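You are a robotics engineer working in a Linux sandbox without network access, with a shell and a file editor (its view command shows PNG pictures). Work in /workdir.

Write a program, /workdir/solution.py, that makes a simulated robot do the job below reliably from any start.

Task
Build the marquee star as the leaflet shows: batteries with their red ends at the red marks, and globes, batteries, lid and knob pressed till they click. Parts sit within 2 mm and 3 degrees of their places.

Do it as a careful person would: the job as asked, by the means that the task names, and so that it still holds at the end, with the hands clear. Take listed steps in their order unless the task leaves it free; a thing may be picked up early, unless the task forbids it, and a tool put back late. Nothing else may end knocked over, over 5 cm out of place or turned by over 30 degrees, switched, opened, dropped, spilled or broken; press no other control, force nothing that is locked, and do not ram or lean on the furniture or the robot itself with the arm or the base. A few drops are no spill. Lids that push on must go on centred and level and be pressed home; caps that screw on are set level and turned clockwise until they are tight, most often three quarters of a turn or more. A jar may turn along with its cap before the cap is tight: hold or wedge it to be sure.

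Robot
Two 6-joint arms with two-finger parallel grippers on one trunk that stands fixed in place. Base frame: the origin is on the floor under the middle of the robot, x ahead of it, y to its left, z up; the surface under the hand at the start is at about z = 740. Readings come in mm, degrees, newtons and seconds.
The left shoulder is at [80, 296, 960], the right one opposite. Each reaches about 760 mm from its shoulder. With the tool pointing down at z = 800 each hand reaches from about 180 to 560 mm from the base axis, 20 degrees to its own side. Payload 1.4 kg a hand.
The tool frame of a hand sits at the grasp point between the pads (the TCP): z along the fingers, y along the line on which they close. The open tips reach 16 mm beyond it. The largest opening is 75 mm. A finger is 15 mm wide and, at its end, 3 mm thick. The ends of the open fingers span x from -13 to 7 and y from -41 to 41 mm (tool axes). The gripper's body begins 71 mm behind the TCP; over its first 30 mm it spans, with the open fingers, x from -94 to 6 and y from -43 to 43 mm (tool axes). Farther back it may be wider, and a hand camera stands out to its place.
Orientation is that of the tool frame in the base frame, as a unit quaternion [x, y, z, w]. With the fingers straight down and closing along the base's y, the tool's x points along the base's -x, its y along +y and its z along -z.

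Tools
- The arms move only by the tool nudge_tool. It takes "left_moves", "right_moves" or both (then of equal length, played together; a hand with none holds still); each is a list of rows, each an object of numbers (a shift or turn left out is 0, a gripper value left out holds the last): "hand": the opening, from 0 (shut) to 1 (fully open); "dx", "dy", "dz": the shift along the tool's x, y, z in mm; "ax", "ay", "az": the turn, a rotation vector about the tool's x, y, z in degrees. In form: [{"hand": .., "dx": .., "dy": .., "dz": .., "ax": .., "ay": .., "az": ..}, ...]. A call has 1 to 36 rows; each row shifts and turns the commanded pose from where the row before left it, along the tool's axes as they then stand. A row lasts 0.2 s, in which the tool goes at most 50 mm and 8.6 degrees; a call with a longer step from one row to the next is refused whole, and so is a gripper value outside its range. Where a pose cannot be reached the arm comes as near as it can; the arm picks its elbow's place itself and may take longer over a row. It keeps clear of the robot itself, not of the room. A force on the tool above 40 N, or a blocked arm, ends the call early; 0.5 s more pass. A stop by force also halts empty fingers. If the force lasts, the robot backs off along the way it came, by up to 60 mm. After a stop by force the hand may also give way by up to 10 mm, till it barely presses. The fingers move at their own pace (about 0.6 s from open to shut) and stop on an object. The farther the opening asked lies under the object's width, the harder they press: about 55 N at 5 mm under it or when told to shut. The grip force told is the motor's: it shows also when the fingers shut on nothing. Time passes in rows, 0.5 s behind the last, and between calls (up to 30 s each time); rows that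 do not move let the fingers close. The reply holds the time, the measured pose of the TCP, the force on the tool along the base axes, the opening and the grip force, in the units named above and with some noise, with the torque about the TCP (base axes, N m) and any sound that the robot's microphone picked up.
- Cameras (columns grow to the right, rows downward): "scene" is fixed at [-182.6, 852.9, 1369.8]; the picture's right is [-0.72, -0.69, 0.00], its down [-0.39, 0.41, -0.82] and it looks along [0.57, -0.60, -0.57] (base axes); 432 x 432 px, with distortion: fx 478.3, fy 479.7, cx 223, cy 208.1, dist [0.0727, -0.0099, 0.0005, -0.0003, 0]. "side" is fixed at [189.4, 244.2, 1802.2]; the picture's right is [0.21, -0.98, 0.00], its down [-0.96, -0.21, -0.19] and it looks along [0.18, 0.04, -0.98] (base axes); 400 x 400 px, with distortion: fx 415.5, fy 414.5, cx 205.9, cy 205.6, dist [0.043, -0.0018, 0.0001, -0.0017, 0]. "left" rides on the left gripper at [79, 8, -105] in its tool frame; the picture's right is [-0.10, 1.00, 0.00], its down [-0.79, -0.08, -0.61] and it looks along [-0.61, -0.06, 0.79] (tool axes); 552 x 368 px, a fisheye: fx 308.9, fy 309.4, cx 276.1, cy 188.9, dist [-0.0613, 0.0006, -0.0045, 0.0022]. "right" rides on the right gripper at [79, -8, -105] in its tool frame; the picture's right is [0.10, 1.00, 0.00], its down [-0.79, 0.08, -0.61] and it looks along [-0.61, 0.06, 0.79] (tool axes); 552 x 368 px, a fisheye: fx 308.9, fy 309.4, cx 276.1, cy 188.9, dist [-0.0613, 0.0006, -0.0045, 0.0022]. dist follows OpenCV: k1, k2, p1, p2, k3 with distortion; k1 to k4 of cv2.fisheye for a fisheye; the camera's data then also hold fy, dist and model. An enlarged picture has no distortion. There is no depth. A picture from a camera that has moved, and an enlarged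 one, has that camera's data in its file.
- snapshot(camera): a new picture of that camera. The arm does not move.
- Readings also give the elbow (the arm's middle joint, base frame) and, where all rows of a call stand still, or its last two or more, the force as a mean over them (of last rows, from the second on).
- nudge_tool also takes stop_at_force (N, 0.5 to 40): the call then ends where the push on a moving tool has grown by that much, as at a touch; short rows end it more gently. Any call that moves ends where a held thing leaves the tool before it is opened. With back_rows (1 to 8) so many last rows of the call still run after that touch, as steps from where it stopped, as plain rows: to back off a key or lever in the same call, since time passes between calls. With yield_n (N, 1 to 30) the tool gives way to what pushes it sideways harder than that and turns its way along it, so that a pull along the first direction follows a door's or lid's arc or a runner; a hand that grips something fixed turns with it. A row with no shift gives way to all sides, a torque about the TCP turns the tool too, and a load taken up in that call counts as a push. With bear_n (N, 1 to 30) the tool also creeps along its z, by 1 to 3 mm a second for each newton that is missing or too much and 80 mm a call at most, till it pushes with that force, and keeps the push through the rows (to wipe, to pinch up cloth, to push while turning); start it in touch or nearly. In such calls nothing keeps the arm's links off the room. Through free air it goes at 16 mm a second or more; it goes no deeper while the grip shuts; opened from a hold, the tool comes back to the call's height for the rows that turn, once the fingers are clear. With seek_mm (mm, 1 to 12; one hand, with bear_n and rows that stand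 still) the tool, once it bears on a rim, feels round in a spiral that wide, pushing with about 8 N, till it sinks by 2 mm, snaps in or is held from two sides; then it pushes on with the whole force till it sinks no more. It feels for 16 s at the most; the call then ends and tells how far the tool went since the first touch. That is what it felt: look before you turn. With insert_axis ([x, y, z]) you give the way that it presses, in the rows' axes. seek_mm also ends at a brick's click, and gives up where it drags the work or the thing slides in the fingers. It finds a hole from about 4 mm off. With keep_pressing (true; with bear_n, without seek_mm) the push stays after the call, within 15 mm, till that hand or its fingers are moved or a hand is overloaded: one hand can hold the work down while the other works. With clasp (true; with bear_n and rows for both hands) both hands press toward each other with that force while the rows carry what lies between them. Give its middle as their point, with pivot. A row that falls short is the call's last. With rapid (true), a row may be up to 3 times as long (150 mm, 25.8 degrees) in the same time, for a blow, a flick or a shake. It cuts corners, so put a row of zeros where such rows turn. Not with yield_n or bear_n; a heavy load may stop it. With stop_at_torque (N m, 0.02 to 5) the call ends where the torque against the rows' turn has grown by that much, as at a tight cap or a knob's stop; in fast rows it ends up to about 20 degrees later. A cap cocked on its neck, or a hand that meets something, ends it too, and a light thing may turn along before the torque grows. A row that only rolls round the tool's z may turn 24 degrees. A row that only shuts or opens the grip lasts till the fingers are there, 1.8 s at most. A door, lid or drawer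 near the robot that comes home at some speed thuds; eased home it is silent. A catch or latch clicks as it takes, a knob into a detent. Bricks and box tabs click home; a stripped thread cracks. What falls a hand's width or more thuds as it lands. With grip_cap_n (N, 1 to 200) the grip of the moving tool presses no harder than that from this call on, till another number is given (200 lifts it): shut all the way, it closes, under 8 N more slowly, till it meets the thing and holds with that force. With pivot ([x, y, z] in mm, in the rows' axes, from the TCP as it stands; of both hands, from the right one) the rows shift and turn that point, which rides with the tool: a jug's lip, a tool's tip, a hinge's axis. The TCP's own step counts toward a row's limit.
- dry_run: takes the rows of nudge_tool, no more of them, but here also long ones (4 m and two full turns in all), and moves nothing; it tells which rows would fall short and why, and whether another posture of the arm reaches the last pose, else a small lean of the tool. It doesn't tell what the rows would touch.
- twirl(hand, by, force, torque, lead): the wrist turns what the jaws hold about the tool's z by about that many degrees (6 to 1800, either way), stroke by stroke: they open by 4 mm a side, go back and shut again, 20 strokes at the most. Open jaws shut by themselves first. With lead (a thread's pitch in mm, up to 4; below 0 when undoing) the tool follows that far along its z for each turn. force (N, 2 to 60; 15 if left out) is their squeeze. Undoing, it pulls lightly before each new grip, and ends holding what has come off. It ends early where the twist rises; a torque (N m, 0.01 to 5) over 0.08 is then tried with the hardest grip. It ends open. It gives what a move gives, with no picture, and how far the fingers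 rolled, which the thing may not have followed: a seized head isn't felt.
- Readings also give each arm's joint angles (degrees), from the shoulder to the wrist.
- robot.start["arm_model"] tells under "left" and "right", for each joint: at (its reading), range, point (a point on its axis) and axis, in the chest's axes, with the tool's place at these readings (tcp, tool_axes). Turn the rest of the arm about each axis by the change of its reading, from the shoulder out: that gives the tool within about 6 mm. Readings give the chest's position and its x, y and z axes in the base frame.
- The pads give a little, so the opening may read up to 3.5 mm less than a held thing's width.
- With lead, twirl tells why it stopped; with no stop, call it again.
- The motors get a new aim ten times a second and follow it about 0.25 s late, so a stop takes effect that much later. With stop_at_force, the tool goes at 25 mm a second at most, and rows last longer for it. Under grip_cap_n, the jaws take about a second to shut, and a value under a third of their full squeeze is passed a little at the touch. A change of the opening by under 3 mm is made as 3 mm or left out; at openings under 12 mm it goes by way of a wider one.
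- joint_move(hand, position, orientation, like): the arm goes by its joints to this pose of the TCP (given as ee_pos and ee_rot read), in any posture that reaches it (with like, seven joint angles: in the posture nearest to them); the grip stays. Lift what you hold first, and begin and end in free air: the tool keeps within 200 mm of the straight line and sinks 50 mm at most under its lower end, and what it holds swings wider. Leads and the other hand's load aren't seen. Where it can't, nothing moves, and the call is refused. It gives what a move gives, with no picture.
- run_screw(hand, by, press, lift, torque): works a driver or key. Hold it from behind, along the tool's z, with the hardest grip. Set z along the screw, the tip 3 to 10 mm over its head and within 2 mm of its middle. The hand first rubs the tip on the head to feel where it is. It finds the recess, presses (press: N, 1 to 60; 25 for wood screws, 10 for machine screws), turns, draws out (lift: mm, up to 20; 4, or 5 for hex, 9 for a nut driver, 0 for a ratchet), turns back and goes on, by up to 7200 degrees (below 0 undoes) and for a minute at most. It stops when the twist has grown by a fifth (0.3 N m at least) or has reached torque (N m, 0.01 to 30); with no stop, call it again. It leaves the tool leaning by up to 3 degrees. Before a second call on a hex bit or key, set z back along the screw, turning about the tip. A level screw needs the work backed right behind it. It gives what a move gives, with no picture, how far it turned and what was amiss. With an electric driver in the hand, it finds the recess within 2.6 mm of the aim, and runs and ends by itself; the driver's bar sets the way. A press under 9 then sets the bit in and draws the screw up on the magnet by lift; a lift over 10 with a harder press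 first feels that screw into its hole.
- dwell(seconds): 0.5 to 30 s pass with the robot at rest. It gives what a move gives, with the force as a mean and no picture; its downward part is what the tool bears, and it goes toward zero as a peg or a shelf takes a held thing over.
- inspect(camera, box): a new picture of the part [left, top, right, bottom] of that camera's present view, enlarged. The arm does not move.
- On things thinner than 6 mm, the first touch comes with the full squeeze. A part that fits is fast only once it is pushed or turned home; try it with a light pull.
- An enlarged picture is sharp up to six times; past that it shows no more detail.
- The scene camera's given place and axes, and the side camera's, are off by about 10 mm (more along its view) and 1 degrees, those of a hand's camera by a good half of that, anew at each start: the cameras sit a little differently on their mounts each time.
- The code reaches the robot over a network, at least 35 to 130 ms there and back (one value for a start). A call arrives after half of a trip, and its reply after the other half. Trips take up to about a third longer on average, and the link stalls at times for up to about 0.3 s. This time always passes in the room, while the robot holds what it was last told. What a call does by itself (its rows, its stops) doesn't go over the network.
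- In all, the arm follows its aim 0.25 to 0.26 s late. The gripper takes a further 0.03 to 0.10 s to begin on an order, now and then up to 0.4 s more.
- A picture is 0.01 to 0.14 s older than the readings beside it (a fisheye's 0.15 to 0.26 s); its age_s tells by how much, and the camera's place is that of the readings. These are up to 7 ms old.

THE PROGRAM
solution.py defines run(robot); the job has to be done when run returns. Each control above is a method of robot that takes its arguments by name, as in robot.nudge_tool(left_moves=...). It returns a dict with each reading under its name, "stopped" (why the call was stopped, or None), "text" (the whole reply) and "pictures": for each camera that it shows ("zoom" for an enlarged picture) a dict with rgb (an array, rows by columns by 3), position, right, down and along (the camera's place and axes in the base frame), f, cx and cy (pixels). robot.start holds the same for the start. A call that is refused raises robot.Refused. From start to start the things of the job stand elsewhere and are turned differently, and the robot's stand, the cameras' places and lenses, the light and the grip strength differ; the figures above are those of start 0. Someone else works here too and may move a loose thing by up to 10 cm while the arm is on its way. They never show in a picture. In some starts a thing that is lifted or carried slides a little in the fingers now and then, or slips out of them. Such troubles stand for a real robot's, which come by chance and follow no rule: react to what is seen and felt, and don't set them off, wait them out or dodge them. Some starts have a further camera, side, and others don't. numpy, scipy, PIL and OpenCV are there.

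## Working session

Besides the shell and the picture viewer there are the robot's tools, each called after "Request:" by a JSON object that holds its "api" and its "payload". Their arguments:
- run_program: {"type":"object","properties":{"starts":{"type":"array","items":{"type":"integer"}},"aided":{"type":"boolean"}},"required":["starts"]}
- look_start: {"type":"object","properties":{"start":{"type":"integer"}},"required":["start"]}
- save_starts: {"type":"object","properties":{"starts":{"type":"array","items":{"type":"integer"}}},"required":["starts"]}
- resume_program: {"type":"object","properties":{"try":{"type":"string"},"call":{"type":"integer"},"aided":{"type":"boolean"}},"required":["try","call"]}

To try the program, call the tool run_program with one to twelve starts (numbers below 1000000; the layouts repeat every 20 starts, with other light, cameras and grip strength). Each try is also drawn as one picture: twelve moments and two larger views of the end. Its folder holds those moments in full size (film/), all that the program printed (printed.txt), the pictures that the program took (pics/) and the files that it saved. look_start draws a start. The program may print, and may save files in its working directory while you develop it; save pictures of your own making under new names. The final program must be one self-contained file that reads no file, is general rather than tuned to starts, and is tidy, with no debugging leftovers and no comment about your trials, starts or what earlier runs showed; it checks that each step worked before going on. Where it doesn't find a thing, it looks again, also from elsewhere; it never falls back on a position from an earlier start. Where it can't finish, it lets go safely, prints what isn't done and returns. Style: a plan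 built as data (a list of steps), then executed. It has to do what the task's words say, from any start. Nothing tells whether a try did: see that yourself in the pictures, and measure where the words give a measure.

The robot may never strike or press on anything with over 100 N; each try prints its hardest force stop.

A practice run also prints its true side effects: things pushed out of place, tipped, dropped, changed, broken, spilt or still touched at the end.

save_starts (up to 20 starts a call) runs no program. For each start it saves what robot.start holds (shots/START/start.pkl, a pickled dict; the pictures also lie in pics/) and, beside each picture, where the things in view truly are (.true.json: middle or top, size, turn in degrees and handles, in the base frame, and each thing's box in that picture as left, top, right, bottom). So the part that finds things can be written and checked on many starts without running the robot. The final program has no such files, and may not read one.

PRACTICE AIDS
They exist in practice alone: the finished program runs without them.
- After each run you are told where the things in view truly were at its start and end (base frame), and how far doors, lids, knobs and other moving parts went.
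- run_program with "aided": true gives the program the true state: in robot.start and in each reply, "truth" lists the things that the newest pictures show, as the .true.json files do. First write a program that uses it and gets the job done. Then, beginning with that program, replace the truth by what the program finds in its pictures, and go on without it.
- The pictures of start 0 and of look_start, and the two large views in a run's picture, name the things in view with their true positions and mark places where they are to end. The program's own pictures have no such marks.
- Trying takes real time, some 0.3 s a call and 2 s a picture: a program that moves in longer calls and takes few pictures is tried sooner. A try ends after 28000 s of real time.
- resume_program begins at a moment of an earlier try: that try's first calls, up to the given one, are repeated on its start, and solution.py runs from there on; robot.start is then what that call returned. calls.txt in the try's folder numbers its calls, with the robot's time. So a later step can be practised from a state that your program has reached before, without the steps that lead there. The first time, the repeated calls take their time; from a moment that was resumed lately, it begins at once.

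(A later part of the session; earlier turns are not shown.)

```bash
cd /workdir && ls && wc -l dev/*.py && cat dev/m1*.py dev/m2*.py
```

```text
build.py
ca.py
cal1.pkl
cal2.pkl
cb.py
cc.py
cd.py
dev
dev_bak1
dev_bak2
dev_bak3
ed.py
ins.py
lg.sh
mont.py
off.py
off_old.py
pics
runs
shots
solution.py
start0
survey.py
t.py
te.py
te2.py
tg.py
tj.py
tp.py
tplan.py
tq.py
tr.sh
tt.py
v
    86 dev/base.py
    14 dev/e1.py
    24 dev/e2.py
    28 dev/e3.py
    27 dev/e4.py
    42 dev/e5.py
    31 dev/e6.py
    52 dev/harness.py
   100 dev/m1_geom.py
    80 dev/m2_solids.py
   298 dev/m3_vision.py
   135 dev/m4_models.py
    58 dev/m5_kin.py
   230 dev/m6_world.py
   199 dev/m7_arm.py
   324 dev/m8_look.py
   407 dev/m9_build.py
    36 dev/shapes0.py
    24 dev/shapes1.py
    14 dev/x1.py
    28 dev/x2.py
    12 dev/x3.py
    27 dev/x4.py
    28 dev/x5.py
    16 dev/x6.py
  2320 total
import functools
import itertools
from dataclasses import dataclass

import cv2
import numpy as np
from scipy.optimize import least_squares
from scipy.spatial import ConvexHull
from scipy.spatial.transform import Rotation

# ----------------------------------------------------------------------------
# Poses (4 x 4 matrices, mm) and turns (degrees)
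# ----------------------------------------------------------------------------

UP = np.array([0.0, 0.0, 1.0])
DOWN = np.diag([-1.0, 1.0, -1.0])


def turn(vector):
    return cv2.Rodrigues(np.radians(np.array(vector, float)))[0]


def turn_vector(R):
    return np.degrees(Rotation.from_matrix(R).as_rotvec())


def rx(angle):
    return turn([angle, 0, 0])


def ry(angle):
    return turn([0, angle, 0])


def rz(angle):
    return turn([0, 0, angle])


def pose(position=(0, 0, 0), R=np.eye(3)):
    T = np.eye(4)
    T[:3, :3], T[:3, 3] = R, position
    return T


def inv(T):
    return pose(-T[:3, :3].T @ T[:3, 3], T[:3, :3].T)


def apply(T, points):
    return np.asarray(points, float) @ T[:3, :3].T + T[:3, 3]


def shifted(T, shift):
    T = T.copy()
    T[..., :3, 3] += shift
    return T


def twist(x):
    """The pose that shifts by x[:3] and turns by x[3:]."""
    return pose(x[:3], turn(x[3:6]))


def untwist(T):
    return np.r_[T[:3, 3], turn_vector(T[:3, :3])]


def norm(v):
    return float(np.linalg.norm(v))


def unit(v):
    return np.asarray(v, float) / (norm(v) + 1e-12)


def angle_between(a, b):
    return float(np.degrees(np.arccos(np.clip(unit(a) @ unit(b), -1, 1))))


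def turn_between(A, B):
    return norm(turn_vector(A[:3, :3].T @ B[:3, :3]))


def swing(a, b):
    """The shortest turn that takes direction a to direction b."""
    return turn(unit(np.cross(a, b)) * angle_between(a, b))


def heading(v):
    return float(np.degrees(np.arctan2(v[1], v[0])))


def wrap(angle, period=360.0):
    return (angle + period / 2) % period - period / 2


def polar(radius, angle):
    return radius * np.array([np.cos(np.radians(angle)), np.sin(np.radians(angle))])


# ----------------------------------------------------------------------------
# Convex solids, of which all things are modelled
# ----------------------------------------------------------------------------

PAINTS = {
    'black': (14, 13, 12), 'board': (150, 138, 121), 'table': (160, 141, 105), 'felt': (66, 62, 57),
    'wood': (165, 122, 65), 'gold': (140, 92, 18), 'teal': (28, 112, 88), 'pink': (170, 72, 84),
    'red': (150, 20, 14), 'white': (196, 181, 162), 'lamp': (180, 160, 105), 'steel': (70, 65, 55),
    'mint': (62, 125, 95), 'hand': (15, 14, 13), 'paper': (212, 198, 180),
}
SHADES = {'white': (-0.55, -0.55, -0.55), 'pink': (-1.5, -1.3, -1.35)}      # how tones change in the hand's shade


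class Solid:
    """The convex hull of some points. Only a traced solid's outline is sought in pictures."""

    def __init__(self, points, paint, traced=True):
        self.points, self.paint, self.traced = np.array(points, float), paint, traced
        self.planes = np.unique(ConvexHull(self.points).equations.round(6), axis=0)
        self.middle = (self.points.min(0) + self.points.max(0)) / 2
        self.radius = np.linalg.norm(self.points - self.middle, axis=1).max()

    def moved(self, place):
        return Solid(apply(place, self.points), self.paint, self.traced)

    def corners(self, eye):
        return self.points

    def depths(self, eyes, rays):
        """How far along each unit ray the solid begins; inf where it is missed."""
        slope = rays @ self.planes[:, :3].T
        t = -(eyes @ self.planes[:, :3].T + self.planes[:, 3]) / np.where(np.abs(slope) < 1e-9, 1e-9, slope)
        enter = np.where(slope <= -1e-9, t, -np.inf).max(-1)
        leave = np.where(slope > -1e-9, t, np.inf).min(-1)
        return np.where((enter < leave) & (enter > 0), enter, np.inf)


class Ball:
    def __init__(self, radius, paint, middle=np.zeros(3)):
        self.middle, self.radius, self.paint, self.traced = middle, radius, paint, True
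        self.points = middle + radius * np.array([unit(p) for p in itertools.product((-1, 0, 1), repeat=3) if any(p)])

    def moved(self, place):
        return Ball(self.radius, self.paint, apply(place, self.middle))

    def corners(self, eye):
        share = self.radius / norm(eye - self.middle)
        rim = np.c_[polar(self.radius * np.sqrt(max(1 - share ** 2, 0)), np.arange(0, 360, 3.0)).T,
                    np.full(120, self.radius * share)]
        return self.middle + rim @ swing(UP, eye - self.middle + 1e-6).T

    def depths(self, eyes, rays):
        to = self.middle - eyes
        along = (rays * to).sum(-1)
        square = along ** 2 - (to * to).sum(-1) + self.radius ** 2
        return np.where((square > 0) & (along > 0), along - np.sqrt(np.abs(square)), np.inf)


def prism(outline, bottom, top, paint, traced=True):
    return Solid([(x, y, z) for x, y in outline for z in (bottom, top)], paint, traced)


def block(xs, ys, zs, paint, traced=True):
    return Solid(list(itertools.product(xs, ys, zs)), paint, traced)


def lathe(profile, paint, place=np.eye(4), traced=True):
    """A round solid about z from (radius, height) pairs."""
    rings = [(*polar(r, a), z) for r, z in profile for a in np.arange(0, 360, 9.0)]
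    return Solid(apply(place, rings), paint, traced)


def star(tip, notch, bottom, top, paint):
    return [prism([(0, 0), polar(notch, a - 36), polar(tip, a), polar(notch, a + 36)], bottom, top, paint)
            for a in STAR_POINTS]


STAR_POINTS = (90, 162, 18, 234, 306)
```

```bash
cd /workdir && cat dev/m5*.py dev/m6*.py
```

```text
# ----------------------------------------------------------------------------
# Kinematics, for one set of joint angles or for many at once
# ----------------------------------------------------------------------------

SIDES = {'left': -1, 'right': 1}
SHOULDERS = {name: np.array([60.0, -300.0 * side, 960.0]) for name, side in SIDES.items()}
JOINT_LIMITS = np.array([[-120, -30, 24, -86, 15, -114], [120, 115, 165, 86, 165, 114]], float)
SHOULDER_OFFSET, UPPER_ARM, WRIST_LINK = 20.0, 264.0, 74.0
FOREARM, FOREARM_BEND = np.hypot(245, 60), np.arctan2(60, 245)
WRIST_TO_TOOL = np.array([44.0, 0.0, 166.3])


def tool_at(name, joints):
    side, q = SIDES[name], np.radians(joints).T
    yaw, forearm, pitch = side * q[0], q[1] + q[2] - FOREARM_BEND, q[1] + q[2] + q[3] - np.pi
    out = SHOULDER_OFFSET + UPPER_ARM * np.sin(q[1]) + FOREARM * np.sin(forearm) - WRIST_LINK * np.sin(pitch)
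    up = UPPER_ARM * np.cos(q[1]) + FOREARM * np.cos(forearm) - WRIST_LINK * np.cos(pitch)
    wrist = Rotation.from_euler('YXZ', np.stack([pitch, side * (np.pi / 2 - q[4]), -side * q[5]], -1))
    T = np.zeros((*np.shape(yaw), 4, 4))
    T[..., :3, :3] = (Rotation.from_rotvec(np.multiply.outer(yaw, UP)) * wrist).as_matrix() @ DOWN
    T[..., :3, 3] = SHOULDERS[name] + np.stack([out * np.cos(yaw), out * np.sin(yaw), up], -1)
    T[..., :3, 3] += T[..., :3, :3] @ WRIST_TO_TOOL
    T[..., 3, 3] = 1
    return T


def joints_for(name, T):
    """Beyond its reach the arm comes out stretched, which lies outside the joint limits."""
    side, R = SIDES[name], T[..., :3, :3]
    x, y, z = (T[..., :3, 3] - R @ WRIST_TO_TOOL - SHOULDERS[name]).T
    yaw = np.arctan2(y, x)
    M = Rotation.from_rotvec(np.multiply.outer(-yaw, UP)).as_matrix() @ R @ DOWN
    pitch, roll = np.arctan2(M[..., 0, 2], M[..., 2, 2]), -np.arcsin(np.clip(M[..., 1, 2], -1, 1))
    spin = np.arctan2(M[..., 1, 0], M[..., 1, 1])
    out, up = np.hypot(x, y) - SHOULDER_OFFSET + WRIST_LINK * np.sin(pitch), z + WRIST_LINK * np.cos(pitch)
    elbow = np.arccos(np.clip((out ** 2 + up ** 2 - UPPER_ARM ** 2 - FOREARM ** 2) / (2 * UPPER_ARM * FOREARM), -1, 1))
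    second = np.arctan2(out, up) - np.arctan2(FOREARM * np.sin(elbow), UPPER_ARM + FOREARM * np.cos(elbow))
    third = elbow + FOREARM_BEND
    return np.degrees(np.stack([side * yaw, second, third, pitch + np.pi - second - third,
                                np.pi / 2 - side * roll, -side * spin], -1))


def jacobian(name, joints):
    """The shift of the TCP (mm) for a degree of each joint."""
    return (tool_at(name, joints + 0.01 * np.eye(6))[:, :3, 3] - tool_at(name, joints)[:3, 3]).T / 0.01


def sag(joints):
    """What the links droop beyond the motors' readings under their own weight (degrees)."""
    q = np.radians(joints)
    return np.multiply.outer(np.sin(q[..., 1]), [0, 0.57, 0, 0, 0, 0]) + np.multiply.outer(
        np.sin(q[..., 1:4].sum(-1)), [0, 0, 0.3, 0.8, 0, 0])


def raised(T, height):
    return shifted(T, height * UP)


# ----------------------------------------------------------------------------
# What is known of the things, and how the hand can get at them
# ----------------------------------------------------------------------------

HOVER = 40.0
SLACK = 9.0         # how much wider than a part the fingers open


def grasps(width, spots, depths, leans=range(-36, 37, 6), skews=(0,)):
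    """Tool poses in a part's frame: each spot (a pose) lies between the pads, a depth beyond the TCP.

    Each comes with the part's width there and what it costs beyond a plain grasp.
    """
    return [(width, spot @ pose(R=ry(lean) @ DOWN @ rz(skew)) @ pose([0, 0, -depth]), abs(skew) / 12 + (abs(lean) > 120))
            for spot in spots for depth in depths for lean in leans for skew in skews]


def spun(at, angles):
    return np.array([pose(at, rz(angle)) for angle in angles])


def wall_spots():
    notch = polar(55.5, 54)
    walls = [unit(polar(104.5, 54 + k) - notch) for k in (-36, 36)]
    return [spot for wall in walls for along in (20, 28)
            for spot in spun([*(notch + along * wall), 20], heading(wall) + np.array([0, 180]))]


class Kind:
    """period is the turn about z after which it looks the same, 0 for round things; rest the height of its origin
    over what it lies on; entry the height over its seat at which it begins to go in."""

    def __init__(self, name, solids, period=360, rest=0.0, entry=0.0, holds=()):
        self.name, self.solids, self.period, self.rest, self.entry = name, solids, period, rest, entry
        self.widths, self.grasps, self.costs = (np.array([hold[k] for hold in holds]) for k in range(3))
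        self.twins = spun((0, 0, 0), np.arange(0, 360, period or 10))
        self.points = np.concatenate([solid.points for solid in solids])
        self.radius = np.linalg.norm(self.points[:, :2], axis=1).max()
        self.small = self.radius < 60


BOARD = Kind('backboard', backboard())
TRAY = Kind('tray', tray(), 180)
HOLDERS = Kind('holders', holders())
STAND = Kind('stand', stand())
LEAFLET = Kind('leaflet', leaflet())
SHIRT = Kind('shirt', shirt(), 180)
FAR_HALF = Kind('far half', [Solid([(x, y, z) for x, z in ((470, 0), (850, 0), (600, 270), (850, 270))
                                    for y in (-300, 650)], 'white')])
LINER = Kind('liner', liner(), 72, entry=13, holds=grasps(24, spun((0, 0, 12), range(0, 72, 12)), [11]))
RIM = Kind('rim', rim(), 72, entry=9.5, holds=grasps(3.6, wall_spots(), [10]))
GLOBES = PINK_GLOBE, WHITE_GLOBE = [
    Kind(f'{paint} globe', globe(paint), 0, 12.3, 8, grasps(24.6, [np.eye(4)], [9, 12], range(-180, 180, 5))
         + grasps(24.6, [np.eye(4)], [12], [-130, -110, -90, -70, -50, 50, 70, 90, 110, 130], (-30, -15, 15, 30)))
    for paint in ('pink', 'white')]
BATTERY = Kind('battery', battery(), 360, 7.1, 8.5,
               grasps(50, spun((0, 0, 0), (90, 270)), [12]) + grasps(14.2, spun((0, 0, 0), (0, 180)), [12.5]))
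LID = Kind('lid', lid(), 180, entry=6,
           holds=grasps(6, spun((0, 0, 15), [0]), [12, 14]) + grasps(26, spun((0, 0, 15), [90]), [12, 14]))
KNOB = Kind('knob', knob(), 0, entry=9, holds=grasps(18, spun((0, 0, 10), [0]), [10, 13]))
SUPPORTS = (BOARD, TRAY)


class Thing:
    """seat is its pose on the backboard once it is built in, origin the tool's pose when it was last picked up;
    necks tells for a globe how likely each direction of its axis is."""

    def __init__(self, kind, place):
        self.kind, self.place, self.seat, self.origin, self.necks = kind, place, None, None, np.zeros(1)

    @property
    def position(self):
        return self.place[:3, 3]

    @property
    def body(self):
        return self.kind.solids, self.place


def cells(points):
    """Indices into the height map, which has a cell for each square millimetre."""
    index = np.clip(np.rint(points[..., :2] - WORKTOP[0]), 0, WORKTOP[1] - WORKTOP[0] - 1).astype(np.int32)
    return index[..., 0], index[..., 1]


@functools.lru_cache(64)
def relief(kind, place_bytes):
    """The heights of a thing's solids, each with the window of the height map that it covers."""
    place, patches = np.frombuffer(place_bytes).reshape(4, 4), []
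    for solid in kind.solids:
        window = tuple(slice(max(i.min() - 1, 0), i.max() + 1) for i in cells(apply(place, solid.points)))
        x, y = np.mgrid[window]
        eyes = apply(inv(place), np.stack([x + WORKTOP[0, 0], y + WORKTOP[0, 1], np.full(x.shape, 2e3)], -1))
        patches.append((window, 2e3 - solid.depths(eyes, -place[2, :3])))
    return patches


def disc(radius):
    return (np.hypot(*np.mgrid[-radius:radius + 1, -radius:radius + 1]) <= radius + 0.3).astype(np.uint8)


class Ground:
    """The height of whatever stands on the table."""

    def __init__(self, things):
        self.heights = {0: np.full((WORKTOP[1] - WORKTOP[0]).astype(int), TABLE, np.float32)}
        for thing in things:
            for window, heights in relief(thing.kind, thing.place.tobytes()):
                self.heights[0][window] = np.maximum(self.heights[0][window], heights)

    def under(self, points, margin=0):
        if margin not in self.heights:
            self.heights[margin] = cv2.dilate(self.heights[0], disc(margin))
        return self.heights[margin][cells(points)]

    def gaps(self, tools, points, margins):
        """For each margin and tool pose, how high the tool's points pass over what lies within that margin."""
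        placed = points @ tools[:, :3, :3].transpose(0, 2, 1) + tools[:, None, :3, 3]
        return [(placed[..., 2] - self.under(placed, margin)).min(1) for margin in margins]


def body_gap(tools, points):
    """How far the tool's points stay from the robot's own stand and shoulders."""
    x, y, z = np.moveaxis(points @ tools[:, :3, :3].transpose(0, 2, 1) + tools[:, None, :3, 3], -1, 0)
    return np.minimum(np.maximum(x - 161, z - 860), np.hypot(x - 60, np.abs(y) - 300) - 44).min(1)


def strain(arm, tools, width, ground, spare=0.0):
    """How awkward each tool pose is; inf where the arm can't take it or the hand would hit something.

    A plan keeps something to spare for the corrections that come with a closer look.
    """
    flat, points = tools.reshape(-1, 4, 4), hand_points(width)
    costs, tilt = np.full(len(flat), np.inf), np.degrees(np.arccos(np.clip(-flat[:, 2, 2], -1, 1)))
    left = np.flatnonzero((tilt < 56 - 5 * spare) & (np.abs(flat[:, 2, 1]) < 0.3 - 0.1 * spare))
    if len(left):
        joints = arm.joints_for(flat[left])
        room = np.minimum(arm.room(joints), arm.room(arm.joints_for(raised(flat[left], HOVER + 12))))
        left, joints, room = (a[room.min(1) > 5 * spare - 2] for a in (left, joints, room))
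    if len(left):
        tight, loose = ground.gaps(flat[left], points, (1, 5))
        wide, = ground.gaps(flat[left], points[points[:, 2] < -25], (8,))
        own = np.min([body_gap(tool_at(arm.name, joints - arm.bias), points[::3]), body_gap(flat[left], points[::3]) + 7,
                      body_gap(flat[left], SIGHT_LINE) - 4], 0)
        steep = flat[left, 2, :3] @ unit(SIGHT_LINE[0] - SIGHT_LINE[-1])
        cost = ((tilt[left] / 35) ** 2 + 8 * np.abs(flat[left, 2, 1]) + 2 * (np.maximum(1 - room / 20, 0) ** 2).sum(1)
                + (np.maximum(70 - joints[:, 2], 0) / 13) ** 2 + 9 * np.maximum(0.55 - steep, 0) ** 2
                + 0.25 * np.clip(4 - loose, 0, 10) + 0.15 * np.clip(8 - wide, 0, 15) + 0.15 * np.maximum(15 - own, 0))
        costs[left] = np.where((tight > 2 * spare - 0.5) & (own > 3 * spare - 3), cost, np.inf)
        for tool in arm.failures:
            costs[left] += 3 * (np.abs((flat[left] - tool)[:, :3] / [0.2, 0.2, 0.2, 15]).max((1, 2)) < 1)
    return costs.reshape(tools.shape[:-2])


def free_spots(things, kind, ground):
    """Level places with room for a part, on a tray or on the table between the trays and the backboard."""
    supports = [apply(t.place, t.kind.points)[:, :2] for t in things if t.kind in SUPPORTS]
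    sides = ConvexHull(np.concatenate(supports)).equations
    grid = np.mgrid[150:650:6, -350:350:6].reshape(2, -1).T
    grid = grid[(grid @ sides[:, :2].T + sides[:, 2]).max(1) < -kind.radius]
    floor, room = ground.under(grid), np.zeros(len(grid))
    for level in (TABLE, TABLE + FELT):
        flat = (np.abs(ground.heights[0] - level) < 1).astype(np.uint8)
        room = np.maximum(room, cv2.distanceTransform(flat, cv2.DIST_L2, 5)[cells(grid)])
    spots = []
    for i in np.argsort(-room):
        if room[i] > np.linalg.norm(kind.points, axis=1).max() + 3 and all(norm(grid[i] - spot[:2]) > 45 for spot in spots):
            spots.append(np.array([*grid[i], floor[i]]))
    return spots


def resting_places(kind, spots):
    if kind in GLOBES:
        attitudes = [pose([0, 0, 17.6])] + [pose([0, 0, kind.rest], rz(yaw) @ ry(90)) for yaw in range(0, 360, 45)]
    else:
        attitudes = spun((0, 0, kind.rest), np.arange(0, kind.period or 1, 30))
    return [pose(spot) @ attitude for spot in spots for attitude in attitudes]


@dataclass
class Leg:
    """One carry: the arm takes the part at one tool pose and lets it go at another, for good if it is the last."""
    arm: object
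    width: float
    grasp: np.ndarray
    take: np.ndarray
    put: np.ndarray
    last: bool
    cost: float


def first_leg(arms, things, part, seat, above, spare):
    """The first leg of the easiest way to bring a part to its seat, by way of places where it is set down."""
    kind, ground = part.kind, Ground([t for t in things if t is not part])

    def holds(place, above=0.0):
        tools = place @ kind.twins[:, None] @ kind.grasps
        costs = np.tile(kind.costs / 2, (len(arms), len(kind.twins), 1))
        for (a, arm), width in itertools.product(enumerate(arms), set(kind.widths)):
            alike = kind.widths == width
            costs[a][:, alike] += strain(arm, raised(tools[:, alike], above), width + SLACK, ground, spare)
        return costs.min(1), tools[costs.argmin(1), np.arange(len(kind.grasps))]

    def set_downs(place, costs, tools):
        """A globe that is let go leaning a little rocks upright by itself."""
        if kind not in GLOBES or place[2, 2] < 0.9:
            return costs, tools
        depths, ways = np.linalg.norm(kind.grasps[:, :3, 3], axis=1), kind.grasps[:, 2, :3]
        lean = np.degrees(np.arccos(np.clip(ways @ ways.T, -1, 1)))
        extra = np.where((lean < 21) & (np.abs(depths - depths[:, None]) < 0.1), (lean / 14) ** 2, np.inf)
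        total = costs[:, None] + extra
        return total.min(2), np.take_along_axis(tools, total.argmin(2)[..., None, None], 1)

    (start, takes), (end, puts) = holds(part.place), holds(seat, above)
    total, last = start + 1.5 * end, True
    if total.min() > 3.5 and np.isfinite(start).any() and kind.small:
        places = resting_places(kind, free_spots(things, kind, ground))
        again = [holds(place) for place in places]
        down = [set_downs(place, *hold) for place, hold in zip(places, again)]
        taking, putting = (np.array([costs.ravel() for costs, _ in table]) for table in (again, down))
        remaining = 3 + (taking + 1.5 * end.ravel()).min(1) if places else []
        onward = [3 + (costs + putting + remaining[:, None]).min() for costs in taking]
        for place, (costs, tools), rest in zip(places, down, np.minimum(remaining, onward)):
            by_way = start + costs + rest + 0.003 * norm(place[:3, 3] - part.position)
            if by_way.min() < total.min():
                total, puts, last = by_way, tools, False
    a, g = np.unravel_index(total.argmin(), total.shape)
    return Leg(arms[a], kind.widths[g], kind.grasps[g], takes[a, g], puts[a, g], last, total[a, g])
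```

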